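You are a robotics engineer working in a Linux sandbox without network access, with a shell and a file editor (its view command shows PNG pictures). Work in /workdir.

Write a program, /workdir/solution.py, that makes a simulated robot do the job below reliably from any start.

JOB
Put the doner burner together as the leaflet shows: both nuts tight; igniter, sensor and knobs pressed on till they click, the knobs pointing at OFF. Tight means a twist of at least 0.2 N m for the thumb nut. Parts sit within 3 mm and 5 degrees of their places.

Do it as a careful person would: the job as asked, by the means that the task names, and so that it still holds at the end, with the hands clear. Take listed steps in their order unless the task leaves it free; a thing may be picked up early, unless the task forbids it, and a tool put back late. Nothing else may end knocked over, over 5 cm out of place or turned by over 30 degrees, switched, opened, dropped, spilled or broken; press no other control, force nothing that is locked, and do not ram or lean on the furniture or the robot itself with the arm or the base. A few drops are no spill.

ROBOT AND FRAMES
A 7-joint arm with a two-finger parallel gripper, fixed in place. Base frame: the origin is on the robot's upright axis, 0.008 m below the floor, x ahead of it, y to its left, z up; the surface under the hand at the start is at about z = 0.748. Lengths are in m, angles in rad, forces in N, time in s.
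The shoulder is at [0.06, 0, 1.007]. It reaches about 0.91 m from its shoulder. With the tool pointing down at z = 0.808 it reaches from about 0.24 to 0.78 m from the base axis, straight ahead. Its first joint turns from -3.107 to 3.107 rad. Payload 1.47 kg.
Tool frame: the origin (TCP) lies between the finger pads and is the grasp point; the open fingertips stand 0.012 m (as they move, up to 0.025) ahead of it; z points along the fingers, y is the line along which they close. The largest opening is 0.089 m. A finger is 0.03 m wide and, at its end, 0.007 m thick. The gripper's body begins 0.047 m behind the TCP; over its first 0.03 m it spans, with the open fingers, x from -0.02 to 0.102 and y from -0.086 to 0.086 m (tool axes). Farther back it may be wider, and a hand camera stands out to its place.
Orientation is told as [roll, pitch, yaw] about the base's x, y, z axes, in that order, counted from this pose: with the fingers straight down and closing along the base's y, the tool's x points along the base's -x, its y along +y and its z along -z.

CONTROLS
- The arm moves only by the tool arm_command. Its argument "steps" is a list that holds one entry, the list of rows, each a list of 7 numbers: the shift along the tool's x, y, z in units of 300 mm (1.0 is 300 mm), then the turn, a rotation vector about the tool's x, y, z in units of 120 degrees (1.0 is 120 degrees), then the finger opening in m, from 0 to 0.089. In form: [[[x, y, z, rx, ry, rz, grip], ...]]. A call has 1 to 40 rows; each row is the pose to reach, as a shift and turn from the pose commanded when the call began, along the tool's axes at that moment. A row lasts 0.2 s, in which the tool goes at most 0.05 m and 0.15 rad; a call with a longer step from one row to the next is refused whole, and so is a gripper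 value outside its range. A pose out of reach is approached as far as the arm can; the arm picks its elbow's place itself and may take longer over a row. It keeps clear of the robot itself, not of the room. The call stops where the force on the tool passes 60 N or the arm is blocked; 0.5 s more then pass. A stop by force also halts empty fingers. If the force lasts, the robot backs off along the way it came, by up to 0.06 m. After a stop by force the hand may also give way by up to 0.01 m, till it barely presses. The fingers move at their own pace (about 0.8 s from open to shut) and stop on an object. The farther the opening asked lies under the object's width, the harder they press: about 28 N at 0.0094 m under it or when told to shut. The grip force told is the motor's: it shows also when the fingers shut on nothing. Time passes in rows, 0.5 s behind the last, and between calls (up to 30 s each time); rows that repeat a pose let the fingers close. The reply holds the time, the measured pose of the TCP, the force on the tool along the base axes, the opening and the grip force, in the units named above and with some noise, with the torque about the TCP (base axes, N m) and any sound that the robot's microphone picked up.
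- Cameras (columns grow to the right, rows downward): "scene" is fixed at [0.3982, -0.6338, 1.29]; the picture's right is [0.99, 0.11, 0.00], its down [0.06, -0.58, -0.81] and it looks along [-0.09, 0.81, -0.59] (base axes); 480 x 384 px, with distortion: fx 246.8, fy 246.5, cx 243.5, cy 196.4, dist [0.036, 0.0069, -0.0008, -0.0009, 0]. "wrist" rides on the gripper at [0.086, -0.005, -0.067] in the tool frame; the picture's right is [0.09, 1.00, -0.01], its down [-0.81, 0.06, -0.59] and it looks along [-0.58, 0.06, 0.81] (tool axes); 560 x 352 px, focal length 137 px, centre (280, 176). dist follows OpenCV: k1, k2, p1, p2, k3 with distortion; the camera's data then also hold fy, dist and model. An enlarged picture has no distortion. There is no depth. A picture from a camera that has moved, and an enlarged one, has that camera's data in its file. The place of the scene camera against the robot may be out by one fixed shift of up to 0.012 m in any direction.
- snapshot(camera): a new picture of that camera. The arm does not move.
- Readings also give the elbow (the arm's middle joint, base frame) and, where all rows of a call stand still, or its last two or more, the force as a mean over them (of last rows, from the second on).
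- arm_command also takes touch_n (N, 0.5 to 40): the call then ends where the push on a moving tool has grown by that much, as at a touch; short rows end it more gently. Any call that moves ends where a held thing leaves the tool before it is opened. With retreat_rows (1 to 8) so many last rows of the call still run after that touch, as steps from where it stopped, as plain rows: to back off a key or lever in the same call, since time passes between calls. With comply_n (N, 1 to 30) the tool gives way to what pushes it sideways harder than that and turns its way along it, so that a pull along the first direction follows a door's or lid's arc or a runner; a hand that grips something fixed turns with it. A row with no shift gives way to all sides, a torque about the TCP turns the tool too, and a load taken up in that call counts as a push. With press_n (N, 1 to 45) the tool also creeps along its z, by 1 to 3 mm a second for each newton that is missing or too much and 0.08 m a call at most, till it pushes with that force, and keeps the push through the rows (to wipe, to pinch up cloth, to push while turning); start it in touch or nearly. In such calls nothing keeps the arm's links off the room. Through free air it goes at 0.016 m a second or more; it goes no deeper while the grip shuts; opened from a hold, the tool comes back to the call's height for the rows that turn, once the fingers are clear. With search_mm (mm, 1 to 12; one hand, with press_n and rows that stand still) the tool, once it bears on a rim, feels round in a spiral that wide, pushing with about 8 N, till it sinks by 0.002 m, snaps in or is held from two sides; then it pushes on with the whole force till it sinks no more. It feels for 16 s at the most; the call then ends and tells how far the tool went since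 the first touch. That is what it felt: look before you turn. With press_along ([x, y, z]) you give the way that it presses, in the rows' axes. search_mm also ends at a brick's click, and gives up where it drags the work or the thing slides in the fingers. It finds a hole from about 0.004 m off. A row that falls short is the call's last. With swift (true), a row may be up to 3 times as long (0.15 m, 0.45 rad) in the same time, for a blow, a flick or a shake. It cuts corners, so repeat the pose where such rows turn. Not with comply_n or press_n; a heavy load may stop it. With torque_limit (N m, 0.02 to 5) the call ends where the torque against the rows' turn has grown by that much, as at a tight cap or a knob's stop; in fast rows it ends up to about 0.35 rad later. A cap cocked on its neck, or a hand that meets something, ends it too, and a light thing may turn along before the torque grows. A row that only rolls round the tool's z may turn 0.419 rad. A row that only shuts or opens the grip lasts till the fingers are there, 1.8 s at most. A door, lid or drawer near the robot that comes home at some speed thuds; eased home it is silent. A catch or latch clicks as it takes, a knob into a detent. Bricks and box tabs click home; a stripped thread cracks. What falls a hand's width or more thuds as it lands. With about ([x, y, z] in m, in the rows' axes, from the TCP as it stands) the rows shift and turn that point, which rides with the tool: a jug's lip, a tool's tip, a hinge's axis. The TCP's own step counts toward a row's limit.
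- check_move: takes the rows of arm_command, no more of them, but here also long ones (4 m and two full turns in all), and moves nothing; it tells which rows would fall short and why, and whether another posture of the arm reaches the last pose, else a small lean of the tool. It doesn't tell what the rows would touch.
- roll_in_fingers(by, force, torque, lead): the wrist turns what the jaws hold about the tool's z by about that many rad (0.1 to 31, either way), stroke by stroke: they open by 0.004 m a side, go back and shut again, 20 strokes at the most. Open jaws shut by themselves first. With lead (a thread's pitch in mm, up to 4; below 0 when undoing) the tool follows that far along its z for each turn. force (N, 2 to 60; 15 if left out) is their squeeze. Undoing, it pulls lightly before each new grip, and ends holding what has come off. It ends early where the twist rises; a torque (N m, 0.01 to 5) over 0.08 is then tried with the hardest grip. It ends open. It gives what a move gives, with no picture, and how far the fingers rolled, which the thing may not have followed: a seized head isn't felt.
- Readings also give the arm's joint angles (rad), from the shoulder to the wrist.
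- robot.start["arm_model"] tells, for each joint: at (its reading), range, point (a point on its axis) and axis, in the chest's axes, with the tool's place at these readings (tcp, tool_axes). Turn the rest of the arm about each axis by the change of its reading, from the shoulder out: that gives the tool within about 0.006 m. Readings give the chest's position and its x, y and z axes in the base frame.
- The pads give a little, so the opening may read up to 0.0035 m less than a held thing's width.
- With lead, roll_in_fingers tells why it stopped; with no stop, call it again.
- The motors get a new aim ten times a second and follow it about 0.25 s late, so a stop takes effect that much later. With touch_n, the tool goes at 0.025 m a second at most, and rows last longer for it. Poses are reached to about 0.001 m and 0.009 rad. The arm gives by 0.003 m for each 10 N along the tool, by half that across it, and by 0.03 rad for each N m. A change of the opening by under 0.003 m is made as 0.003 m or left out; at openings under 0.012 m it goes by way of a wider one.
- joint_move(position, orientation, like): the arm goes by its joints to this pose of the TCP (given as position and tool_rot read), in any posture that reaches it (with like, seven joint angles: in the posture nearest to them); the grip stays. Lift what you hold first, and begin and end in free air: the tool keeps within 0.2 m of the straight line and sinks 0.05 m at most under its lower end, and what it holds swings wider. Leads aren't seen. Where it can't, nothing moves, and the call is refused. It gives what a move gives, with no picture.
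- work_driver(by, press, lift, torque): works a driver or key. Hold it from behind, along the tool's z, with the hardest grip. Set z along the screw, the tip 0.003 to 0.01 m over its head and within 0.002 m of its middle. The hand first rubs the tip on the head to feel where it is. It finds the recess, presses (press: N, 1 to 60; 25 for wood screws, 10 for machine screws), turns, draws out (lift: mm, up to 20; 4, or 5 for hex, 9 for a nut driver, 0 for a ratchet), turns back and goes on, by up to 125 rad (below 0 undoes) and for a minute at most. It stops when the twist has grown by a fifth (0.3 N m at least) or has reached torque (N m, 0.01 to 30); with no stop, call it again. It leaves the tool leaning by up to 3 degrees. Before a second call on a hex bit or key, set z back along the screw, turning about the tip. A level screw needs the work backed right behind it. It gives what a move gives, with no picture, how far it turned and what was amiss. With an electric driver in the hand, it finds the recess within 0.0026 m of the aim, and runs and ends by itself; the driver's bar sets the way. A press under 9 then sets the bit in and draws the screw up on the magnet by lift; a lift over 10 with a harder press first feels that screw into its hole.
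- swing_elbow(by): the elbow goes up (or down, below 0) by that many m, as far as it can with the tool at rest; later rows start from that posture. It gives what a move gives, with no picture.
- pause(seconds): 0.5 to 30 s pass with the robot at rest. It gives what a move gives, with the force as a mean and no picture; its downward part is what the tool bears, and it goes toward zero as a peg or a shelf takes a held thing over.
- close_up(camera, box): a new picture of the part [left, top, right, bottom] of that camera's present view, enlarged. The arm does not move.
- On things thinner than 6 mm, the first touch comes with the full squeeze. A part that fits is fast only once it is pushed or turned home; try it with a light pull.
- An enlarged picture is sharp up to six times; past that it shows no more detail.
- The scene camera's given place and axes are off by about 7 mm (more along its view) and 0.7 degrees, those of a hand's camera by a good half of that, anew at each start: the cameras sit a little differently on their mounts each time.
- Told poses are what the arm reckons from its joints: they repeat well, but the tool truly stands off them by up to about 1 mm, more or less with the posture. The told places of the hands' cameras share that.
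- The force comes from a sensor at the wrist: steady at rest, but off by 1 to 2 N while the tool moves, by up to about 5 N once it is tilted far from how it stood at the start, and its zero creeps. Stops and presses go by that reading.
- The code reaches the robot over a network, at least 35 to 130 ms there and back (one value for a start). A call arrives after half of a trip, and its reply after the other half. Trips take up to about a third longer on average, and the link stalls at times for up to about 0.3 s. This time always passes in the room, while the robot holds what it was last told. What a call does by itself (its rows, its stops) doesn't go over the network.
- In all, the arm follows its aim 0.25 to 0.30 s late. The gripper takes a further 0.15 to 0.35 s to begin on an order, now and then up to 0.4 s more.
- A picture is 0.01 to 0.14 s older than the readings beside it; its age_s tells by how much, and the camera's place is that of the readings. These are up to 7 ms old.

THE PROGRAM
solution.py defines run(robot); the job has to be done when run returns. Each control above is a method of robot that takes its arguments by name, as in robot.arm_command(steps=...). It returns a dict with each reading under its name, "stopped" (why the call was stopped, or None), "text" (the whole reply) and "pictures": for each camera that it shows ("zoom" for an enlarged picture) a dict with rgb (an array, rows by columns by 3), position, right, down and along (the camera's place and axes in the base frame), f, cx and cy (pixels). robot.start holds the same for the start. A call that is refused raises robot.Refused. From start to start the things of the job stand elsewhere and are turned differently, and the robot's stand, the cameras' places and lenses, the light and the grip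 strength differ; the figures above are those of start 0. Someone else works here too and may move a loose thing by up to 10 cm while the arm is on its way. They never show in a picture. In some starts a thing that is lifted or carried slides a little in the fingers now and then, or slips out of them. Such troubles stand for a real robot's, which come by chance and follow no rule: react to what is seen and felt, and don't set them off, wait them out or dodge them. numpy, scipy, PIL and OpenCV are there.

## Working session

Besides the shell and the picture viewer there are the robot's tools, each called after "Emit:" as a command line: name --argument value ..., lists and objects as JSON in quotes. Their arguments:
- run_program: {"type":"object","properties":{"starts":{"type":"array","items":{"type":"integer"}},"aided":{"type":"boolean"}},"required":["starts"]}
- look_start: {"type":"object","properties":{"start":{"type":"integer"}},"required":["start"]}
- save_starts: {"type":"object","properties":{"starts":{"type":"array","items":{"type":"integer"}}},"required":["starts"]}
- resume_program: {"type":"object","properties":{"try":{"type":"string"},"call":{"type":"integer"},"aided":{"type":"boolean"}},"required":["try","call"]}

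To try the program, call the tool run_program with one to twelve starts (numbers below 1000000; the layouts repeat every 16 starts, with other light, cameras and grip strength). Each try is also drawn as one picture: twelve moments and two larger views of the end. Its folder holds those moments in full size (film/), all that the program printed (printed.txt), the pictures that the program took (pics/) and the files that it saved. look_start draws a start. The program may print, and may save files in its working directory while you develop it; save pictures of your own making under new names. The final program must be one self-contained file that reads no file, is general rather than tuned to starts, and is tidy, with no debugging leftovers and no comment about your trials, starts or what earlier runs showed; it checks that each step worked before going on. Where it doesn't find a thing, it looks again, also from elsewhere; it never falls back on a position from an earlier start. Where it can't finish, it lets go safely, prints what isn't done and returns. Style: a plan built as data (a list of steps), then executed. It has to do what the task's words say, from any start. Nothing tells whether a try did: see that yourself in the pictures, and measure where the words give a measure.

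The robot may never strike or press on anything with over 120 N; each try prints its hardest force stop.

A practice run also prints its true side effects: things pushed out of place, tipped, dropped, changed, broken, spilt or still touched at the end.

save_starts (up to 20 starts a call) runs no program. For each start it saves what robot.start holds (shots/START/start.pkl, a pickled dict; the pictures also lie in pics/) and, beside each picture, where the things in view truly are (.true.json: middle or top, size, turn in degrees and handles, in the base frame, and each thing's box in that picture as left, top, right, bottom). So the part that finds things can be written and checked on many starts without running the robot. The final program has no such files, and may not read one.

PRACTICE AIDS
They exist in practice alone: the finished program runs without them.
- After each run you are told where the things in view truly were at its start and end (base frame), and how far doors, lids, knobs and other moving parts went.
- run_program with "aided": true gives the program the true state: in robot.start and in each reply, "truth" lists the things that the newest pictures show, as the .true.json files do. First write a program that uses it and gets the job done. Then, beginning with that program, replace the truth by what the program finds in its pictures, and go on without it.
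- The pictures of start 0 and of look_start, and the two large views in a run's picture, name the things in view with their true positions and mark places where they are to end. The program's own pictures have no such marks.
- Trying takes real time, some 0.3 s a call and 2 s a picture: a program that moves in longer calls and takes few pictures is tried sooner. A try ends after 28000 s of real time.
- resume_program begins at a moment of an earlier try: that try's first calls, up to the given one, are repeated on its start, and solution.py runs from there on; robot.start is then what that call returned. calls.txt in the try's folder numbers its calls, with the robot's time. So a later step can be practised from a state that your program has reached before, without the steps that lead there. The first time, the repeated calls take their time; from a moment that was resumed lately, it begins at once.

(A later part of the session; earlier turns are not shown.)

```bash
cd /workdir && cat src/f_search.py src/g_eye.py src/h_scene.py
```

```text
# ---------------------------------------------------------------- searching pictures for things

@dataclass(frozen=True)
class Looks:
    """What a kind looks like. Tones are brightness, warmth and greenness against the table's."""
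    low: tuple
    high: tuple
    swatches: np.ndarray    # points of the shape that have such a tone
    cell: float             # the grain of the search
    period: float           # the turn about its axis after which it looks the same; 0 if it is round

    def likeness(self, tone):
        outside = np.maximum(np.maximum(self.low - tone, tone - self.high), 0) / [0.15, 0.05, 0.05]
        return np.exp(-(outside ** 2).sum(-1))


def patch(xs, ys, zs):
    return np.stack(np.meshgrid(xs, ys, zs), -1).reshape(-1, 3)


PROBE_SWATCHES = patch([-2, 2], [-2, 2], [18, 24, 30])
LOOKS = {
    "case": Looks((-3, -1, -1), (-0.15, 1, 1), np.vstack([patch(range(-125, 126, 50), [25, 45], 0),
                                                          patch(range(-45, 46, 10), [-62, -34], 0)]), 0.004, 2 * np.pi),
    "board": Looks((-0.5, 0.4, -0.3), (0.7, 1.1, 0.3), patch(range(-100, 101, 50), [-60, 0, 60], 8), 0.004, 2 * np.pi),
    "rest": Looks((-0.8, 0.35, -0.3), (0.9, 1.2, 0.3), patch([-105, 105], range(-30, 31, 10), 14), 0.003, np.pi),
    "guard": Looks((-0.6, 0.05, -0.2), (2, 0.5, 0.2), patch([-168, -156, 156, 168], [-18, 18], 8), 0.003, np.pi),
    "tile": Looks((-0.2, 0.05, -0.2), (2, 0.75, 0.2), patch([-24, -8, 8, 24], [-14, 0, 14], 6), 0.002, np.pi),
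    "igniter": Looks((-0.6, 0.05, -0.2), (2, 0.62, 0.15), PROBE_SWATCHES, 0.001, 0),
    "sensor": Looks((-1.6, 0.78, -0.5), (0.1, 3.2, 0.45), PROBE_SWATCHES, 0.001, 0),
    "spacer": Looks((-3, -0.3, -0.3), (-0.45, 0.75, 0.3), patch([-4, 4], [-4, 4], [8, 14]), 0.001, 0),
    "nut": Looks((-1.0, 0.15, -0.05), (2, 2.5, 0.7), ring_samples(0, 0, 11, 9, 5)[:, :3], 0.001, 0),
    "knob": Looks((-3, 0.0, -0.3), (0.1, 0.5, 0.3), ring_samples(0, 0, 8, 13, 7)[:, :3], 0.002, 2 * np.pi),
}


def tones(view, blur):
    red, green, blue = np.moveaxis(np.log(cv2.GaussianBlur(view.rgb, (0, 0), blur) + 10), -1, 0)
    bright = (red + green + blue) / 3
    return np.dstack([bright - np.median(bright), red - blue, green - (red + blue) / 2])


class Sheet:
    """Views laid flat onto the level z, as a grid of tones."""

    def __init__(self, views, z, cell):
        corners = np.vstack([v.onto_level(patch([0, v.width], [0, v.height], 0)[:, :2], z) for v in views])
        low, high = np.clip([corners.min(0), corners.max(0)], [0.0, -1.0, 0], [1.1, 1.0, 2])
        axes = [np.arange(low[i], high[i] + 2 * cell, cell) for i in (0, 1)]
        self.points = np.stack(np.meshgrid(*axes, z, indexing="ij"), -1)[:, :, 0]
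        self.z, self.cell = z, cell
        self.tones = np.zeros(self.points.shape, np.float32)
        off_centre = np.full(self.points.shape[:2], np.inf)
        for view in views:
            pixels = view.project(self.points)
            offset = np.abs(pixels / [view.width, view.height] - 0.5).max(-1)
            better = (offset < off_centre) & (offset < 0.5)
            better[better] = view.sees(self.points[better])
            if better.any():
                blur = 0.4 * cell / np.median(view.pixel_size(self.points[better]))
                self.tones[better] = sample(tones(view, blur), pixels[better])
                off_centre[better] = offset[better]
        self.seen = np.isfinite(off_centre)

    @cached_property
    def grain(self):
        """The way that edges run, as complex numbers of twice their angle, up to 1 in size."""
        dx, dy = (ndimage.gaussian_filter(self.tones, (0.6, 0.6, 0), order) for order in ((1, 0, 0), (0, 1, 0)))
        way = ndimage.gaussian_filter(((dy - 1j * dx) ** 2).sum(-1), 0.7)
        size = ndimage.gaussian_filter((dx ** 2 + dy ** 2).sum(-1), 0.7)
        return (way / (size + 0.03 ** 2) * ndimage.binary_erosion(self.seen, iterations=3)).astype(np.complex64)

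    def likeness(self, looks, table_tone):
        return (looks.likeness(self.tones - table_tone) * self.seen).astype(np.float32)

    def shadow(self, points, eye):
        """Where the points appear on the sheet."""
        return eye + (points - eye) * (self.z - eye[2]) / (points[..., 2:] - eye[2])

    def best_place(self, body, eye, spots, likeness):
        """Tries the body's middle at each of the spots (cell numbers). Gives the best score and body."""
        samples = body.shape.visible_edges(body.into(eye))
        samples = samples[::len(samples) // 130 + 1]
        middle = self.shadow(body.middle, eye)

        def cells(local):
            steps = np.round((self.shadow(body.out(local), eye) - middle) / self.cell).astype(int)
            return spots[:, None] + steps[:, 0] * self.seen.shape[1] + steps[:, 1]

        ends = [self.shadow(body.out(samples[:, :3] + t * samples[:, 3:6]), eye) for t in (0, 0.1)]
        way = (unit(ends[1] - ends[0]) @ [1, -1j, 0]).astype(np.complex64) ** 2
        score = (self.grain.take(cells(samples[:, :3]), mode="clip") @ way).real / len(way)
        score *= likeness.take(cells(LOOKS[body.kind].swatches), mode="clip").mean(1)
        shift = self.points.reshape(-1, 3)[spots[score.argmax()]] - middle
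        return score.max(), body.at(body.pose.shifted(shift * (eye[2] - body.middle[2]) / (eye[2] - self.z)))

    def best_turn(self, body, eye, spots, likeness):
        """Like best_place, but also turns the body: coarsely, and finely if that looks promising."""
        def best_among(yaws):
            return best_of(self.best_place(body.at(body.pose.turned(UP * yaw, body.middle)), eye, spots, likeness)
                           for yaw in yaws)

        yaws = yaws_to_try(body.kind, LOOKS[body.kind].period if abs(body.axis[2]) > 0.9 else 2 * np.pi)
        best = best_among(yaws[::3])
        return best_among(yaws) if best[0] > 0.4 and len(yaws) > 1 else best


def resting(kind, scale, R, foot):
    """A body with these axes whose middle is over the point foot and which rests on its level."""
    body = Body(kind, SHAPES[kind], Pose(R=R), scale)
    return body.at(Pose(foot - [*body.middle[:2], body.cloud[:, 2].min()], R))


def yaws_to_try(kind, period):
    step = 1.5 * LOOKS[kind].cell / (SHAPES[kind].radius * MM)
    return np.linspace(0, period, int(period / step) + 1, endpoint=False)


def best_of(scored):
    return max(scored, key=lambda pair: pair[0], default=(0.0, None))


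def best_first(scored):
    return sorted(scored, key=lambda pair: -pair[0])


def level_fit(views, body, others=(), size=0.0):
    """Fits a roughly placed body that stays on its level; it may grow or shrink by about size."""
    looks = LOOKS[body.kind]
    turns = looks.period > 0 or abs(body.axis[2]) < 0.9
    windows = np.geomspace(1 + 2 * looks.cell / MM, 1, 6)
    return fit(views, body, [0.02, 0.02, 0, 0, 0, 0.3 * turns, size], windows, others)


def best_match(views, bodies, others=()):
    return best_of((match(views, body, others), body) for body in bodies)


def pointed(views, knob):
    """The upright knob, turned so that its mark lies on the white stripe."""
    strips = np.stack([patch(x, range(5, 15), 28) for x in (0, -3.6, 3.6)])

    def stripe(view, body):
        image, _ = view.layer(0.7 * MM / view.pixel_size(body.middle))
        middle, *flanks = sample(image, view.project(body.out(strips)))[..., 0].mean(1)
        return middle - max(flanks)

    turned = [knob.at(knob.pose.turned(knob.axis * angle)) for angle in np.arange(0, 2 * np.pi, 0.06)]
    return max(turned, key=lambda body: sum(stripe(view, body) for view in views))


def in_fingers(view, part, tool):
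    """Where a held part is, which may have slid down the fingers or tipped between them."""
    pads = tool.out([0, 0, 0.015])

    def merit(body):
        moved = body.pose * part.pose.inverse()
        slid = np.abs((moved.out(pads) - pads) @ tool.R)
        return match([view], body) - slid @ [40, 0, 8] - 0.7 * norm(turn_vector(moved.R))

    tips = np.linspace(-0.18, 0.18, 13 if part.kind == "guard" else 5)
    starts = [part.at(part.pose.turned(tool.R[:, 1] * tip, pads).shifted(tool.R @ slide * MM))
              for tip in tips for slide in patch([-2.5, 0, 2.5], 0, range(0, 13, 3))]
    spread = [0.0003, 0.001, 0.002, 0.01, 0.03, 0.01, 0]
    return max((fit([view], body, spread, (2.5, 1.5, 1, 0.7), axes=tool.R) for body in starts), key=merit)


def find_large(kind, views, level, table_tone, scales, allowed):
    """The best place on a level for one of the large flat things, with its score."""
    looks = LOOKS[kind]
    sheet = Sheet(views, resting(kind, 1, np.eye(3), UP * level).out(looks.swatches[0])[2], looks.cell)
    likeness = sheet.likeness(looks, table_tone)
    busy = ndimage.uniform_filter(np.abs(sheet.grain), 9) > 0.25
    spots = np.flatnonzero((busy | (likeness > 0.5)) & allowed(sheet.points))
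    return best_of(sheet.best_place(resting(kind, scale, turn_z(yaw), UP * level), 100 * UP, spots, likeness)
                   for scale in scales for yaw in yaws_to_try(kind, looks.period) if len(spots))


def largest_patch(mask):
    labels, _ = ndimage.label(mask)
    return labels == np.bincount(labels.ravel(), minlength=2)[1:].argmax() + 1


def find_leaflet(sheet, table_tone, case):
    """The room that the leaflet takes: it leans back from the front edge of the pale patch behind the case."""
    pale = sheet.likeness(LOOKS["guard"], table_tone) > 0.5
    pale &= (case.into(sheet.points)[..., 1] > 88) & (norm(sheet.points - case.middle) < 0.5)
    points = sheet.points[largest_patch(ndimage.binary_opening(ndimage.binary_closing(pale, iterations=2), iterations=3))]
    if len(points) * sheet.cell ** 2 < 0.01:
        return None
    fronts = []
    for yaw in np.arange(-0.7, 0.7, 0.02):
        R = case.pose.R @ turn_z(yaw)
        local = points @ R
        front = local[local[:, 1] < np.percentile(local[:, 1], 0.5) + 0.02]
        fronts.append((len(front), (R, front.min(0), front.max(0))))
    R, low, high = best_of(fronts)[1]
    shape = Shape([Box(-15, (high[0] - low[0]) / MM + 15, 0, 350, -12, 0)], grain=12)
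    return Body("leaflet", shape, Pose(R @ low, R @ turn([1.0, 0, 0])))


# ---------------------------------------------------------------- the hand camera

BESIDE_FINGERS, UNDER_FINGERS = 0.21, 0.48     # how far a line of sight slants from the tool's z
CALIBRATION_VIEWS = [   # distance, turn round the case, lean, opening
    (0.32, 0, 0, 0.08), (0.21, -1.2, 0, 0.07), (0.21, -2.3, 0, 0.055), (0.21, 0, 0.45, 0.03),
    (0.21, 1.2, 0, 0.04), (0.21, 2.3, 0, 0.06), (0.18, 0, 0, WIDE_OPEN)]


class Eye:
    def __init__(self, arm):
        self.arm = arm
        self.whole = View(arm.robot.snapshot(camera="wrist")["pictures"]["wrist"])
        self.seat = arm.pose.inverse() * self.whole.told
        self.mount = Pose()

    def viewpoint(self, target, distance, side=0.0, slant=BESIDE_FINGERS, lean=0.0):
        """A tool pose that shows the target from that distance; side turns the hand round it."""
        R = attitude(bearing(target - SHOULDER) - np.pi + side, outward(target, lean))
        sight = np.array([-np.sin(slant), 0, np.cos(slant)])
        return leaned(Pose(target - R @ (self.seat.p + distance * sight), R), target, MOST_STRETCH - 0.01)

    def close_up(self, target, width, height=None):
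        """An enlarged picture that covers so many m round the target."""
        whole, arm = self.whole, self.arm
        whole.pose = arm.pose * self.seat * self.mount
        full = np.array([whole.width, whole.height])
        share = np.clip((np.array([width, height or width]) / whole.pixel_size(target) / full).max(), 1 / 6, 0.9)
        half = full * share / 2
        middle = np.clip(whole.project(target), half, full - half)
        box = np.round([*(middle - half), *(middle + half)]).astype(int).tolist()
        picture = arm.robot.close_up(camera="wrist", box=box)["pictures"]["zoom"]
        return View(picture, self.mount, [hand(arm.pose, arm.width, whole=False)])

    def finger_view(self):
        arm = self.arm
        view = self.close_up(arm.pose.out([0, 0, 0.012]), 0.12, 0.06)
        view.blockers = []
        return view, Body("fingers", finger_outline(arm.width), arm.pose)

    def calibrate(self, case, views, finger_views):
        """Fits the camera's mount together with the case's pose and size. Gives the case."""
        x = np.zeros(13)
        spread = np.array([0.05, 0.05, 0.05, 0, 0, 0.2, 0.1] + [0.004, 0.004, 0.008, 0.01, 0.01, 0.01])

        def mount(y):
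            return Pose(y[7:10], turn(y[10:]))

        for window in (14, 12, 10, 8, 6, 5, 4, 3, 2, 2, 1.5, 1, 1):
            pairs = [(view, None) for view in views] + (finger_views if window <= 2 else [])
            found = []
            for view, fingers in pairs:
                view.pose = view.told * mount(x)
                found.append(find_edges(view, fingers or displaced(case, x), window * MM))

            def errors_of(y):
                return np.concatenate([edge_errors(view, fingers or displaced(case, y), edges, view.told * mount(y))
                                       for (view, fingers), edges in zip(pairs, found)])

            x = robust_solve(errors_of, x, found, window * MM, spread)
        self.mount = mount(x)
        return displaced(case, x)


# ---------------------------------------------------------------- what is known of the table

LAID_OUT, FALLEN, ASKEW = 1, 2, 3   # the scope of a search: so many groups of TILTS are tried
TILTS = {
    "tile": [[0], [50], [17, 33, 70, 90]],
    "igniter": [[0], [90], [20, 40, 55, 72, 108, 125, 150]],
    "sensor": [[0], [90], [20, 40, 55, 72, 108, 125, 150]],
    "spacer": [[0], [90], [22, 45, 68]],
    "nut": [[0], [90, 180], [22, 45, 68, 112, 135, 158]],
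    "knob": [[0], [130, 180], [22, 45, 70, 95, 155]],
}
TOPS = {"board": BOARD_TOP, "case": 0, "tile": 13, "guard": 7}
NUDGES = 0.0035 * np.array([(0, 0, 0), (1, 0, 0), (-1, 0, 0), (0, 1, 0), (0, -1, 0), (0, 0, 1)])
GUARD_LIES = [Pose(np.array([along, 0, rise]) * MM, turn([bank, slope, 0]))
              for along, rise in ((0, 0), (-14, 0), (14, 0), (0, -13), (0, 13), (0, 25))
              for bank, slope in ((0, 0), (0.1, 0), (-0.1, 0), (0, 0.075), (0, -0.075))]
SURE_MATCH, GOOD_MATCH, FAIR_MATCH = 0.76, 0.56, 0.42


def stances(kind, scope):
    spins = turns(8)[:4] if LOOKS[kind].period else [0]
    return [turn([np.radians(tilt), 0, 0]) @ turn_z(spin)
            for tilt in np.concatenate(TILTS[kind][:scope]) for spin in (spins if tilt % 180 else [0])]


def covers(body, points, margin=0.0):
    """Whether the body, grown by margin (mm), lies over or under the points."""
    return body.hides(points * [1, 1, 0], 1000 * UP, margin)


@dataclass
class Obstacles:
    points: np.ndarray
    table_z: float

    def room(self, body, most=0.02, below=0.0005):
        """The body's distance from whatever stands higher than so far below its lowest point."""
        lowest = body.bottom
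        if lowest < self.table_z - 0.001:
            return -1.0
        points = self.points[self.points[:, 2] > lowest - below]
        local, margin = body.into(points), most / MM
        near = ((local > body.shape.cloud.min(0) - margin) & (local < body.shape.cloud.max(0) + margin)).all(1)
        return body.distance(points[near]).min(initial=most)


class Scene:
    def __init__(self, views, table_tone, case):
        self.table_tone, self.case, self.scale = table_tone, case, case.scale
        self.table_z = case.out([0, 0, -CASE_HEIGHT])[2]
        self.sheet = Sheet(views, self.table_z, 0.004)
        self.inland = self.table_map()
        self.leaflet = find_leaflet(self.sheet, table_tone, case)
        self.board = self.rest = None
        self.board = self.large("board", views, 0, [self.scale])
        self.rest = self.large("rest", views, 0, [0.94, 0.98, 1.02, 1.06])
        self.loose = []
        self.fitted = {}    # by step: the part's pose in the case's frame

    def table_map(self):
        """How far each cell of the sheet lies inside the table's edge."""
        plain = (norm((self.sheet.tones - self.table_tone)[..., 1:]) < 0.07) & self.sheet.seen
        table = largest_patch(ndimage.binary_opening(plain, iterations=2)).astype(np.uint8)
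        cv2.fillConvexPoly(table, cv2.convexHull(cv2.findNonZero(table)), 1)
        return ndimage.distance_transform_edt(table) * self.sheet.cell

    def on_table(self, points, margin=0.005):
        cells = (points - self.sheet.points[0, 0])[..., 1::-1] / self.sheet.cell
        inside = sample(self.inland, cells) > margin
        return inside & ~covers(self.leaflet, points) if self.leaflet else inside

    def part(self, kind, pose):
        return Body(kind, SHAPES[kind], pose, self.scale)

    def fitted_part(self, step):
        return self.part(step.kind, self.case.pose * self.fitted[step])

    def assembly(self, without=None):
        return [self.fitted_part(step) for step in self.fitted if step is not without]

    def things(self, without=None):
        everything = [self.case, self.leaflet, self.board, self.rest, *self.loose, *self.assembly(without)]
        return [body for body in everything if body is not None and body is not without]

    def obstacles(self, without=None):
        points = np.vstack([body.cloud for body in self.things(without)])
        return Obstacles(points[points[:, 2] > self.table_z + 0.002], self.table_z)

    def way_out(self, part):
        """The shortest level shift after which no other loose part hangs over this one."""
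        points = np.vstack([np.zeros((0, 3))] + [body.cloud for body in self.loose])
        roof = points[points[:, 2] > part.top - 0.002]
        shifts = (distance * heading(angle) for distance in np.arange(0, 0.04, 0.004) for angle in turns(16))
        return next((shift for shift in shifts if not covers(part, roof - shift, 4).any()), np.zeros(3))

    def free_spot(self, part):
        """The nearest spot in easy reach with room for the part and for a leaning hand."""
        spots = self.sheet.points[::5, ::5].reshape(-1, 3)
        spots = spots[(np.abs(norm((spots - SHOULDER)[:, :2]) - 0.47) < 0.09) & self.on_table(spots, 0.08)]
        points = self.obstacles(part).points
        gaps = [KDTree(points[points[:, 2] > self.table_z + height, :2]).query(spots[:, :2])[0] - wanted
                for height, wanted in ((0, part.radius + 0.035), (0.025, 0.12))]
        return spots[(norm(spots - part.middle) - [30, 10] @ np.minimum(gaps, 0)).argmin()]

    def levels(self, point, within, scope=FALLEN):
        """The heights of the flat tops within that distance of the point on which a part may lie."""
        round_it = point + within * heading(turns(8))
        bearers = [body for body in self.things() if body.kind in TOPS and (scope > LAID_OUT or body is self.board)]
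        heights = [body.out([0, 0, TOPS[body.kind]])[2] for body in bearers if covers(body, round_it).any()]
        if not any(covers(body, round_it).all() for body in (self.board, self.case) if body):
            heights.append(self.table_z)
        return set(np.round(heights, 4))

    def large(self, kind, views, height, scales):
        def allowed(points):
            taken = [body.distance(points) < 0.02 for body in (self.case, self.board) if body]
            return self.on_table(points, 0.02) & ~np.any(taken, 0)

        score, body = find_large(kind, views, self.table_z + height, self.table_tone, scales, allowed)
        return level_fit(views, body, size=0.03 * (kind != "guard")) if score > 0.15 else None

    def guesses(self, view, kind, scope, near=None, within=np.inf):
        """Likely places of a kind of part in one picture, with their scores, the best first."""
        looks, eye = LOOKS[kind], view.pose.p
        sheet = Sheet([view], self.table_z + 0.012 if near is None else near[2], looks.cell)
        likeness = sheet.likeness(looks, self.table_tone)
        spots = np.flatnonzero(ndimage.uniform_filter(likeness, int(0.7 * SHAPES[kind].width * MM / looks.cell)) > 0.55)
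        points = sheet.points.reshape(-1, 3)
        spots = spots[self.on_table(points[spots])]
        if near is not None:
            spots = spots[norm(points[spots] - near) < within]
        for twin in (body for body in self.things() if body.kind == kind):
            spots = spots[norm(points[spots] - sheet.shadow(twin.middle, eye)) > 0.008]
        groups = np.floor(points[spots, :2] / (30 * looks.cell)) @ [1, 1000]
        found = []
        for group in np.unique(groups):
            some = spots[groups == group]
            foot = points[some].mean(0)
            for level, R in product(self.levels(foot, 0.03, scope), stances(kind, scope)):
                body = resting(kind, self.scale, R, view.onto_level(view.project(foot), level))
                score, body = sheet.best_turn(body, eye, some, likeness)
                if score > 0.25 and level in self.levels(body.middle, 0.012, scope):
                    found.append((score, body))
        return best_first(found)

    def leads(self, kind, views, scope):
        """Roughly fitted parts that the views may show, with their merits, the likeliest first."""
        if kind == "guard":
            found = [(1.0, self.large(kind, views, height * MM, [self.scale]), views)
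                     for height in (REST_TOP, CASE_HEIGHT + STEM_TOP)[:scope]]
        else:
            found = [(*guess, [view]) for view in views for guess in self.guesses(view, kind, scope)]
        others = [body for body in self.things() if body.kind in ("case", kind)]
        fits = [(score, level_fit(shown_in, guess, others), shown_in)
                for score, guess, shown_in in best_first(found)[:25 * scope] if guess]
        return best_first((score * match(shown_in, part, others), part) for score, part, shown_in in fits)

    def credible(self, views, part):
        """Whether a part has the colour of its kind and is not a piece of something else."""
        looks = LOOKS[part.kind]
        swatches = part.out(looks.swatches)
        tone = [np.median(sample(tones(view, 1), view.project(swatches)), 0) for view in views]
        buried = np.any([body.distance(swatches) < 0 for body in self.things()], 0)
        return looks.likeness(tone - self.table_tone).max() > 0.1 and buried.mean() < 0.4

    def recognise(self, views, guess, least_match=GOOD_MATCH):
        """The part that close views show about where it is guessed to be; None if they show none."""
        kind, others = guess.kind, [body for body in self.things() if body is not self.board]
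        freedom = [0.01, 0.01, 0.01, 0.3, 0.3, 0.2 * (LOOKS[kind].period > 0), 0]

        def tipped(body, windows=(5, 4, 3, 3, 2, 2, 1.5, 1, 1)):
            return fit(views, body, freedom, windows, others, body.pose.R)

        def ranked(bodies):
            if kind == "knob":
                bodies = [level_fit(views, pointed(views, b), others) if b.axis[2] > 0.6 else b for b in bodies]
            return best_first((match(views, body, others), body) for body in bodies)

        def best(scored):
            return next((pair for pair in best_first(scored)[:12] if self.credible(views, pair[1])), (0.0, None))

        starts = [guess.at(guess.pose.shifted(shift)) for shift in NUDGES]
        if kind == "guard":
            starts += [guess.at(guess.pose * lie) for lie in GUARD_LIES]
        else:
            starts += [body for _, body in self.guesses(views[-1], kind, LAID_OUT, guess.middle, 0.03)[:2]]
        flat = ranked([level_fit(views, body, others) for body in starts])
        found = ranked([fitted for _, body in flat[:4] for fitted in (tipped(body), tipped(body, (2, 1.5, 1, 1)))])
        found += [(score + 0.05 * (kind != "guard" and body.axis[2] > 0.9999), body) for score, body in flat]
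        if kind != "guard" and best(found)[0] < SURE_MATCH:
            found += ranked([tipped(body.at(body.pose.shifted(nearer * unit(view.pose.p - body.middle))))
                             for view in views for _, body in self.guesses(view, kind, ASKEW, guess.middle, 0.05)[:8]
                             for nearer in (-0.005, 0.003, 0.011)])
        score, part = best(found)
        return part if score > least_match else None
```

```bash
cd /workdir && cat src/i_grasps.py src/j_plan.py
```

```text
# ---------------------------------------------------------------- choosing grasps

@dataclass(frozen=True, eq=False)
class Hold:
    """A way to hold a part, in its own frame and in mm."""
    width: float
    turns: np.ndarray       # the turns about the part's axis that take its y to the line of closing
    points: np.ndarray      # what the pads should cover, before that turn
    spare: float = -np.inf  # the fingers stay this high above the part's foot; without it the part cannot be put in
    cost: float = 0.0


def round_hold(width, low, high, *rest):
    return Hold(width, turns(24), patch(0, 0, range(low, high)), *rest)


def side(low, high, half=12):
    return patch(range(-half, half + 1, 3), 0, range(low, high))


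PROBE_HOLDS = [round_hold(12, 17, 36, 17), round_hold(12, 26, 35, 3, 0.3), round_hold(12, 14, 34)]
HOLDS = {
    "tile": [Hold(45, turns(2), side(6, 13), 5.3), Hold(45, turns(2), side(3, 12)),
             Hold(65, turns(2, np.pi / 2), side(3, 12)),
             Hold(78.5, np.radians([50, -50, 130, -130]), side(3, 12, 6), cost=0.5)],
    "igniter": PROBE_HOLDS,
    "sensor": PROBE_HOLDS,
    "spacer": [round_hold(18, 7, 22, 7), round_hold(18, 12, 22, 1, 0.3), round_hold(18, 8, 22)],
    "guard": [Hold(56, turns(2), side(-2, 8), -4)],
    "nut": [round_hold(27.5, 5, 14, 3.5), round_hold(27.5, 5, 13)],
    "knob": [Hold(12, turns(2, np.pi / 2), side(15, 27), 13.5), round_hold(38, 3, 11)],
}
SHOULDER_HOLD = round_hold(4, 39, 48, 40)
PRESS_HOLDS = {"igniter": SHOULDER_HOLD, "sensor": SHOULDER_HOLD, "knob": HOLDS["knob"][0]}
PITCHES = np.radians([0, 4, -4, 8, -8, 13, -13, 18, -18, 24, -24, 30, -30, 37, -37, 45, -45, 54, -54])
SET_TILTS = {   # the tilts at which a part may be let go; from the small ones it falls upright
    "tile": [0, 30], "igniter": [0, 90], "sensor": [0, 90], "spacer": [0, 20, 90], "guard": [],
    "nut": [0, 30, 90, 180], "knob": [0, 20, 40, 90, 130, 180]}
MOST_LEAN = 1.0
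LEAST_ROOM = 0.0012


@dataclass(frozen=True, eq=False)
class Grasp:
    tool: Pose
    width: float
    opening: float
    cost: float


def grasp_of(part, hold, about, pitch, floor):
    """The grasp that covers most of the hold with the fingers over the floor, if there is any."""
    closing = part.pose.R @ turn_z(about) @ [0, 1, 0]
    if abs(closing[2]) > 0.3:
        return None
    along = turn(closing * pitch) @ unit(closing * closing[2] - UP)
    R = np.column_stack([np.cross(closing, along), closing, along])
    width = hold.width * part.scale * MM
    points = part.out(hold.points @ turn_z(about).T)
    offsets = patch(np.arange(-14, 14.1, 1), 0, np.arange(-2, 16, 0.5)) * MM
    tips = points.mean(0) + offsets @ R.T
    corners = tips[:, None] + np.outer([-0.016, 0.016], R[:, 0])
    free = corners[..., 2].min(1) - (width / 2 + 0.012) * abs(closing[2]) > floor
    free &= part.into(corners)[..., 2].min(1) >= hold.spare
    local = (points - tips[:, None]) @ R
    covered = ((np.abs(local[..., 0]) < 0.0135) & (local[..., 2] < -0.0005)).mean(1) * free
    best = (covered - 8 * np.abs(offsets[:, 0]) - 2 * offsets[:, 2]).argmax()
    if covered[best] < 0.2:
        return None
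    tool = Pose(tips[best] - along * tip_depth(width), R)
    return Grasp(tool, width, width, hold.cost + 0.5 * (1 - covered[best]))


def lean_of(tool):
    return angle_between(-UP, tool.R[:, 2])


def strain(tool):
    """The cost of a pose for the arm: leaning, rolling and stretching."""
    lean = lean_of(tool)
    if lean > MOST_LEAN or not reachable(tool):
        return np.inf
    return lean + 2 * max(lean - 0.6, 0) ** 2 + 0.02 * roll(tool) ** 2 + 4 * max(stretch(tool) - 0.63, 0)


def crowding(room):
    return np.inf if room < LEAST_ROOM else max(1 - room / 0.009, 0) ** 2


def cheapest(options, further_cost):
    """Options are (cost, thing); further_cost(thing) gives (more cost, result) and is slow."""
    best = (np.inf, None)
    for cost, thing in sorted(options, key=lambda option: option[0]):
        if cost >= best[0]:
            break
        more, result = further_cost(thing)
        if cost + more < best[0]:
            best = (cost + more, result)
    return best


def least_crowded(options, width, obstacles, slack=0.0):
    """Of (cost, tool pose) options the cheapest in which the fingers can let go, with its cost."""
    return cheapest(options, lambda tool: (crowding(obstacles.room(hand(tool, width + 0.005)) + slack), tool))


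def seatings(held, targets, rise, most_tilt):
    """The tool poses, with their costs, that lower the held part by rise onto one of the targets."""
    for target in targets:
        wanted = (target * held.pose.inverse()).shifted(UP * rise)
        if stretch(wanted) < MOST_STRETCH + 0.3 * most_tilt:
            tool = leaned(wanted, target.p + UP * rise)
            tilt = angle_between(tool.R[:, 2], wanted.R[:, 2])
            if tilt <= most_tilt + 1e-6:
                yield strain(tool) + 5 * tilt, tool.shifted(-UP * rise)


def handy(part):
    """Whether the part lies turned so that the wrist can take it on from there."""
    away = heading(bearing(part.middle - SHOULDER))
    if part.axis[2] < 0.7:
        return part.axis @ away < 0.2
    return part.kind != "knob" or part.pose.R[:, 1] @ away > -0.3


def landings(held, width, spot):
    """The tool poses, with their costs, that set the held part down on the spot; upright is best."""
    for tilt in {sign * np.radians(angle) for angle in SET_TILTS[held.kind] for sign in (1, -1)}:
        part = resting(held.kind, held.scale, turn(tilt * held.pose.R[1]), spot)
        tool = part.pose * held.pose.inverse()
        fall = max(spot[2] + MM - hand(tool, width).bottom, 0)
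        if lean_of(tool) < MOST_LEAN and fall < 0.012:
            for yaw in np.outer(turns(12), UP):
                if handy(part.at(part.pose.turned(yaw, spot))):
                    turned = tool.turned(yaw, spot).shifted(fall * UP)
                    yield strain(turned) + abs(tilt) + 1.5 * tilt ** 2 + 40 * fall, turned


def best_grasp(part, holds, obstacles, release_cost, most_slant=np.pi):
    """The cheapest grasp, counting what release_cost(the part in the tool's frame, width) adds; or None."""
    floor = obstacles.table_z if part.kind == "guard" else max(part.bottom, obstacles.table_z)
    grasps = [grasp_of(part, hold, about, pitch, floor + 0.002 * (part.axis[2] > 0.7))
              for hold in holds for about in hold.turns for pitch in PITCHES]

    def slant(grasp):
        return angle_between(-part.axis, grasp.tool.R[:, 2])

    def further_cost(grasp):
        cost, play = min((crowding(obstacles.room(hand(grasp.tool, grasp.width + play))) + extra, play)
                         for play, extra in ((0.014, 0), (0.009, 0.1), (0.005, 0.4)))
        if np.isfinite(cost):
            cost += release_cost(part.at(grasp.tool.inverse() * part.pose), grasp.width) - slant(grasp)
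        return cost, replace(grasp, opening=grasp.width + play)

    options = [(g.cost + strain(g.tool) + slant(g), g) for g in grasps if g and slant(g) < most_slant]
    return cheapest(options, further_cost)[1]


# ---------------------------------------------------------------- the plan

@dataclass(frozen=True, eq=False)
class Step:
    """One part goes to its spot on the case. Heights are those of its foot over the case's top, in mm."""
    name: str
    kind: str
    spot: tuple
    mouth: float            # where it meets its pocket, socket, stud or stem
    caught: float           # from where on it can only go further in
    rest: float             # how far it goes in by its own weight
    home: float             # where it ends
    ways: int               # in how many turns about its axis it fits
    finish: str = ""        # "click" or "screw"


PLAN = [
    *(Step(f"tile {n}", "tile", spot, RIM_TOP, 2.3, 0, 0, 2) for n, spot in enumerate(POCKETS, 1)),
    Step("igniter", "igniter", SOCKETS[0], SOCKET_TOP, 8, 3.5, 2, 24, "click"),
    Step("sensor", "sensor", SOCKETS[1], SOCKET_TOP, 8, 3.5, 2, 24, "click"),
    *(Step(f"spacer {n}", "spacer", spot, STUD_TOP, 20, 0, 0, 24) for n, spot in enumerate(STUDS, 1)),
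    Step("guard", "guard", (0, STUDS[0][1]), STUD_TOP, 27, 22, 22, 2),
    *(Step(f"nut {n}", "nut", spot, STUD_TOP, 41, 37.5, 30, 24, "screw") for n, spot in enumerate(STUDS, 1)),
    *(Step(f"knob {n}", "knob", spot, STEM_TOP, 10.5, 7, 5.5, 1, "click") for n, spot in enumerate(DIALS, 1)),
]
```

```bash
cd /workdir && cat src/k_looking.py src/m_run.py src/dbg.py
```

```text
# ---------------------------------------------------------------- getting about and looking

ROUGH_TABLE_Z = 0.742
SURVEY_RINGS = [(0.33, 1.25, 4), (0.55, 1.2, 5), (0.78, 1.1, 6)]    # distance, half the sweep, pictures
OVER_TABLE, OVER_CASE, OVER_ALL = 0.075, 0.115, 0.3                 # heights to travel at


class Scout:
    """Moves the hand clear of things and keeps the scene up to date."""

    def __init__(self, robot):
        self.arm = Arm(robot)
        self.eye = Eye(self.arm)
        self.scene = None
        self.held = None    # the part in the fingers, in the tool's frame

    def carried(self, tool):
        """What the fingers hold with the tool at this pose: one part or none."""
        return [self.held.at(tool * self.held.pose)] if self.held else []

    def load(self, tool):
        return [hand(tool, max(self.arm.width, self.arm.opening)), *self.carried(tool)]

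    def raised(self, tool, height):
        lowest = min(body.bottom for body in self.load(tool))
        return leaned(tool.shifted(UP * max(0, self.scene.table_z + height - lowest)))

    def rise(self, height):
        self.arm.move(self.raised(self.arm.aim, height), 0.015)

    def free_way(self, goal, least_height):
        """The poses over the tool and over the goal between which nothing is in the way."""
        obstacles = self.scene.obstacles()
        for height in np.arange(least_height, OVER_ALL + 0.02, 0.02):
            start, end = self.raised(self.arm.aim, height), self.raised(goal, height)
            if all(obstacles.room(body, below=0.012) > 0.012
                   for tool in poses_between(start, end, 0.02) for body in self.load(tool)):
                break
        return start, end

    def fly_over(self, goal, least_height=OVER_TABLE):
        """Rises and goes over the goal; if the arm ends in a bad posture, it unfolds and comes again."""
        arm = self.arm
        for unfolded in (False, True):
            start, end = self.free_way(goal, least_height)
            if norm(start.p - arm.aim.p) > 0.003:
                arm.go(start, 0.025)
            arm.go(end, 0.035 if self.held else ROW_SHIFT)
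            if (arm.keep_elbow_up() or unfolded) and norm(arm.pose.p - end.p) < 0.01:
                return
            self.rise(OVER_ALL)
            arm.unfold()
        raise Trouble("the arm does not get there")

    def travel(self, goal):
        self.fly_over(goal)
        if norm(goal.p - self.arm.aim.p) > MM:
            self.arm.go(goal, 0.03)

    def sweep(self, side):
        """Pictures of the whole table within reach."""
        views = []
        for n, (distance, half, count) in enumerate(SURVEY_RINGS):
            for angle in np.linspace(half, -half, count) * (-1) ** n + 0.3 * side:
                target = np.append((SHOULDER + distance * heading(angle))[:2], ROUGH_TABLE_Z)
                self.arm.swing_to(self.eye.viewpoint(target, 0.4, side))
                views.append(self.eye.close_up(target, 0.49, 0.3))
        return views

    def calibrate_on(self, case):
        """Looks at the case from all round to calibrate the camera. Gives the case, or None if it is not one."""
        arm, eye = self.arm, self.eye
        views, finger_views = [], []
        for distance, side, lean, opening in CALIBRATION_VIEWS:
            arm.opening = opening
            arm.go(eye.viewpoint(case.pose.p, distance, side, lean=lean))
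            views.append(eye.close_up(case.pose.p, 0.44, 0.2))
            finger_views.append(eye.finger_view())
        case = eye.calibrate(case, views, finger_views)
        if match(views, case) > 0.5:
            return case
        eye.mount = Pose()
        arm.go(leaned(arm.aim.shifted(0.2 * UP)))
        return None

    def get_bearings(self):
        """Finds the case and takes stock of the parts."""
        self.arm.unfold()
        for side in (0.0, 0.6, -0.6):
            views = self.sweep(side)
            sheet = Sheet(views, ROUGH_TABLE_Z, 0.004)
            ahead = sheet.seen & (norm(sheet.points[..., :2] - [0.55, 0]) < 0.35)
            table_tone = np.median(sheet.tones[ahead], 0) * [0, 1, 1]
            score, case = find_large("case", views, ROUGH_TABLE_Z, table_tone, [0.97, 1.03],
                                     lambda points: norm((points - SHOULDER)[..., :2]) < 0.85)
            case = self.calibrate_on(case) if score > 0.3 else None
            if case:
                break
        else:
            raise Lost("the burner case was not found")
        for view in views:
            view.pose = view.told * self.eye.mount
        self.scene = Scene(views, table_tone, case)
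        for kind in ("guard", "tile", "knob", "spacer", "nut", "sensor", "igniter"):
            self.take_stock(kind, views, LAID_OUT, trust=0.62)

    def take_stock(self, kind, views, scope=FALLEN, trust=np.inf):
        """Follows up the likeliest places in the views till no part of the kind is missing."""
        scene = self.scene
        tried = []
        for merit, guess in scene.leads(kind, views, scope):
            known = [body for body in scene.things() if body.kind == kind]
            if len(known) >= sum(step.kind == kind for step in PLAN) or len(tried) > 5:
                break
            if all(norm((guess.middle - body.middle)[:2]) > min(0.9 * guess.radius, 0.03) for body in known + tried):
                scene.loose.append(guess)
                if merit < trust and not self.inspect(guess):
                    tried.append(guess)

    def viewpoints(self, body):
        """Pairs of tool poses that show the body from two sides, the best pair first."""
        eye, along = self.eye, body.pose.R[:, 0]
        for further, side in product((0, 0.06, 0.15), (0, 0.8, -0.8, 1.6, -1.6)):
            if body.kind == "guard":
                across = wrap(2 * (bearing(along) - bearing(body.middle - SHOULDER)) + np.pi) / 2
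                yield [eye.viewpoint(body.middle + shift * along, 0.22 + further, across + side / 3)
                       for shift in (-0.1, 0.1)]
            else:
                yield [eye.viewpoint(body.middle, 0.17 + 0.7 * body.radius + further, side + split, UNDER_FINGERS)
                       for split in (-0.8, 0.8)]

    def two_views(self, body):
        """Close-ups of the body's place from two sides."""
        obstacles = self.scene.obstacles()

        def faults(tools):
            return sum(2 * (obstacles.room(hand(tool, WIDE_OPEN), below=0.015) <= 0.015) + (not reachable(tool))
                       for tool in tools)

        span = (0.48, 0.2) if body.kind == "guard" else (0.07 + 1.3 * body.radius,)
        views = []
        for tool in min(self.viewpoints(body), key=faults):
            self.travel(tool)
            views.append(self.eye.close_up(body.middle, *span))
        return views

    def inspect(self, guess):
        """Takes a close look at a loose part and notes where it is. Tells whether it is there."""
        scene, views = self.scene, self.two_views(guess)
        scene.loose.remove(guess)
        part = scene.recognise(views, guess)
        if part:
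            scene.loose.append(part)
        return bool(part)

    def look_round(self, point, span):
        """A wide picture from over a point of the table."""
        point = np.append(point[:2], self.scene.table_z + 0.015)
        self.travel(self.eye.viewpoint(point, 0.38))
        return [self.eye.close_up(point, span, 0.3)]

    def locate(self, kind):
        """A loose part of the kind, freshly measured. What is not where it was is searched for."""
        scene = self.scene
        for side in (0.0, 0.7, -0.7, None):
            known = [body for body in scene.loose if body.kind == kind]
            for guess in sorted(known, key=lambda body: not covers(scene.case, body.middle)):
                count = len(scene.loose)
                if not self.inspect(guess):
                    self.take_stock(kind, self.look_round(guess.middle, 0.45 + 2 * guess.radius))
                if len(scene.loose) >= count:
                    return scene.loose[-1]
            if side is not None:
                self.rise(OVER_ALL)
                self.take_stock(kind, self.sweep(side))
        raise Lost(f"no {kind} was found")

    def sight_case(self, step):
        """Measures the case afresh from over a step's spot. If it is far off, finds it again and says False."""
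        scene = self.scene
        others = scene.assembly() + self.carried(self.arm.pose)
        views = [self.eye.close_up(scene.case.out([*step.spot, 0]), 0.3, 0.16)]
        case = fit(views, scene.case, [0.01, 0.01, 0, 0, 0, 0.03, 0], (4, 3, 2, 1.5, 1, 1), others)
        if match(views, case, others) > 0.45:
            scene.case = case
            return True
        views = self.look_round(scene.case.middle, 0.7)
        others = scene.assembly() + self.carried(self.arm.pose)
        _, found = find_large("case", views, scene.table_z, scene.table_tone, [scene.scale], scene.on_table)
        fits = [level_fit(views, body, others) for body in (scene.case, found) if body]
        _, scene.case = best_match(views, fits, others)
        return False


# ---------------------------------------------------------------- the job

def recover(fitter):
    for _ in range(3):
        try:
            return fitter.free_hand()
        except Trouble as trouble:
            print(f"freeing the hand: {trouble}")
    if fitter.held:
        fitter.lay_down(OVER_ALL)


def carry_out(fitter, step):
    for _ in range(6):
        try:
            return fitter.do(step)
        except (Trouble, fitter.arm.robot.Refused) as trouble:
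            print(f"{step.name}: {trouble}")
            recover(fitter)
    raise Lost(f"{step.name} failed time and again")


def run(robot):
    fitter, left = Fitter(robot), list(PLAN)
    try:
        fitter.get_bearings()
        while left:
            carry_out(fitter, left[0])
            left.pop(0)
    except (Trouble, Lost, robot.Refused) as reason:
        print(f"Stopped: {reason}. Not done: {', '.join(step.name for step in left)}.")
    if fitter.scene:
        fitter.rise(OVER_ALL)


# ---- development only
import pickle, time
np.set_printoptions(precision=4,suppress=True,linewidth=200)
_L=open('log.txt','w')
def log(*a): _L.write(' '.join(map(str,a))+'\n'); _L.flush()
_SKIP=('time_s','position','tool_rot','ft_force','ft_torque','grip_width','gripper_force','joint angles','elbow','joints allow','chest','mean force','taken')
_read=Arm.read
def _rd(s,r):
    import sys
    _read(s,r); ex=[l.split('; the commanded')[0].replace('the force on the tool changed by as much as was asked','TOUCH') for l in r['text'].split('\n') if not l.startswith(_SKIP)]
    f=sys._getframe(1); st=[]
    while f and f.f_code.co_name!='run':
        if f.f_code.co_name not in('follow','w','call','move'): st.append(f.f_code.co_name)
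        f=f.f_back
    y,l=yaw_and_lean(s.pose.R); q=r['joint angles']
    log('  t%.1f'%r['time_s'],'<'.join(st[:2]),s.pose.p,'y%.2f l%.2f q3 %.2f q7 %.2f'%(y,norm(l),q[2],q[6]),'F',s.force.round(1),'T',s.torque,'w%.1f %.0f'%(s.width*1000,r['gripper_force']),*ex)
    return r
Arm.read=_rd
VIEWS=[]; TRUTH={}
_cu=Eye.close_up
def _close(s,*a,**k):
    import sys
    v=_cu(s,*a,**k); v.n=len(VIEWS)
    VIEWS.append(1)
    with open('views.pkl','ab') as f: pickle.dump(dict(n=v.n,by=sys._getframe(1).f_code.co_name,t=s.arm.reply['time_s'],png=cv2.imencode('.png',v.rgb.astype('u1'))[1],f=v.f,c=v.centre+0.5,p=v.told.p,R=v.told.R,mount=(s.mount.p,s.mount.R),tool=(s.arm.pose.p,s.arm.pose.R),w=s.arm.width,truth=TRUTH.get('last')),f)
    return v
Eye.close_up=_close
class Spy:
    def __init__(s,r): s._r=r
    def __getattr__(s,n):
        f=getattr(s._r,n)
        if n not in('close_up','snapshot'): return f
        def w(**k):
            r=f(**k); TRUTH['last']=r.get('truth'); return r
        return w

def print(*a): log('PRINT',*a)
def _d(b):
    return None if b is None else '%s%s yaw%.0f tilt%.0f'%(b.kind,b.middle,np.degrees(bearing(b.pose.R[:,0])),np.degrees(angle_between(b.axis,UP)))
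_NM={'tile':'burner tile','spacer':'spacer','nut':'thumb nut','knob':'gas knob','igniter':'spark igniter','sensor':'flame sensor','guard':'burner guard','case':'burner case'}
def _t(b):
    T=[t for t in TRUTH.get('last') or [] if t['name']==_NM.get(b.kind)]
    if not T: return ''
    t=min(T,key=lambda t:norm(t['centre']-b.middle)); return 'TRUE d%s yaw%d tilt%d'%(((t['centre']-b.middle)*1000).round(1),t['yaw'],t['tilt'])
_match=match
def match(views,body,others=()):
    import sys
    m=_match(views,body,others); f=sys._getframe(1)
    if f.f_code.co_name[0]!='<' and f.f_code.co_name not in('merit','recognise'): log('    match',f.f_code.co_name,'v%s'%[v.n for v in views][-2:],'%.2f'%m,_d(body),_t(body))
    return m
def _wrap(cls,name,pre=None,post=None):
    f=getattr(cls,name)
    def w(s,*a,**k):
        if pre: log(*pre(s,*a,**k))
        r=f(s,*a,**k)
        if post: log(*post(s,r,*a,**k))
        return r
    setattr(cls,name,w)
_T0=time.process_time()
_wrap(Fitter,'do',lambda s,st:('STEP',st.name,'cpu%.0f'%(time.process_time()-_T0)))
_wrap(Scene,'recognise',None,lambda s,r,V,g,*a:('  RECOG','check' if a else 'inspect','v%s'%[v.n for v in V],_d(g),'->',_d(r),r and '%.2f'%_match(V,r,[b for b in s.things() if b is not s.board]),r and _t(r)))
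_wrap(Fitter,'check',None,lambda s,r,st:('  CHECKED',st.name,'%.1f'%r))
_wrap(Strokes,'turn',None,lambda s,r,l,tw,p:('  TWIST' if tw>0.2 else '  stroke',tw,r,'%.1f'%s.turned))
_wrap(Fitter,'pick',lambda s,p,g:('  PICK',_d(p),'lean%.0f roll%.1f play%.0f'%(np.degrees(angle_between(-UP,g.tool.R[:,2])),roll(g.tool),1000*(g.opening-g.width))))
_wrap(Fitter,'set_down',lambda s,*a:('  SETDOWN',s.held.kind))
_run=run
def run(robot):
    import traceback
    try: _run(Spy(robot))
    except Exception: log('CRASH',traceback.format_exc())
    log('END')
```

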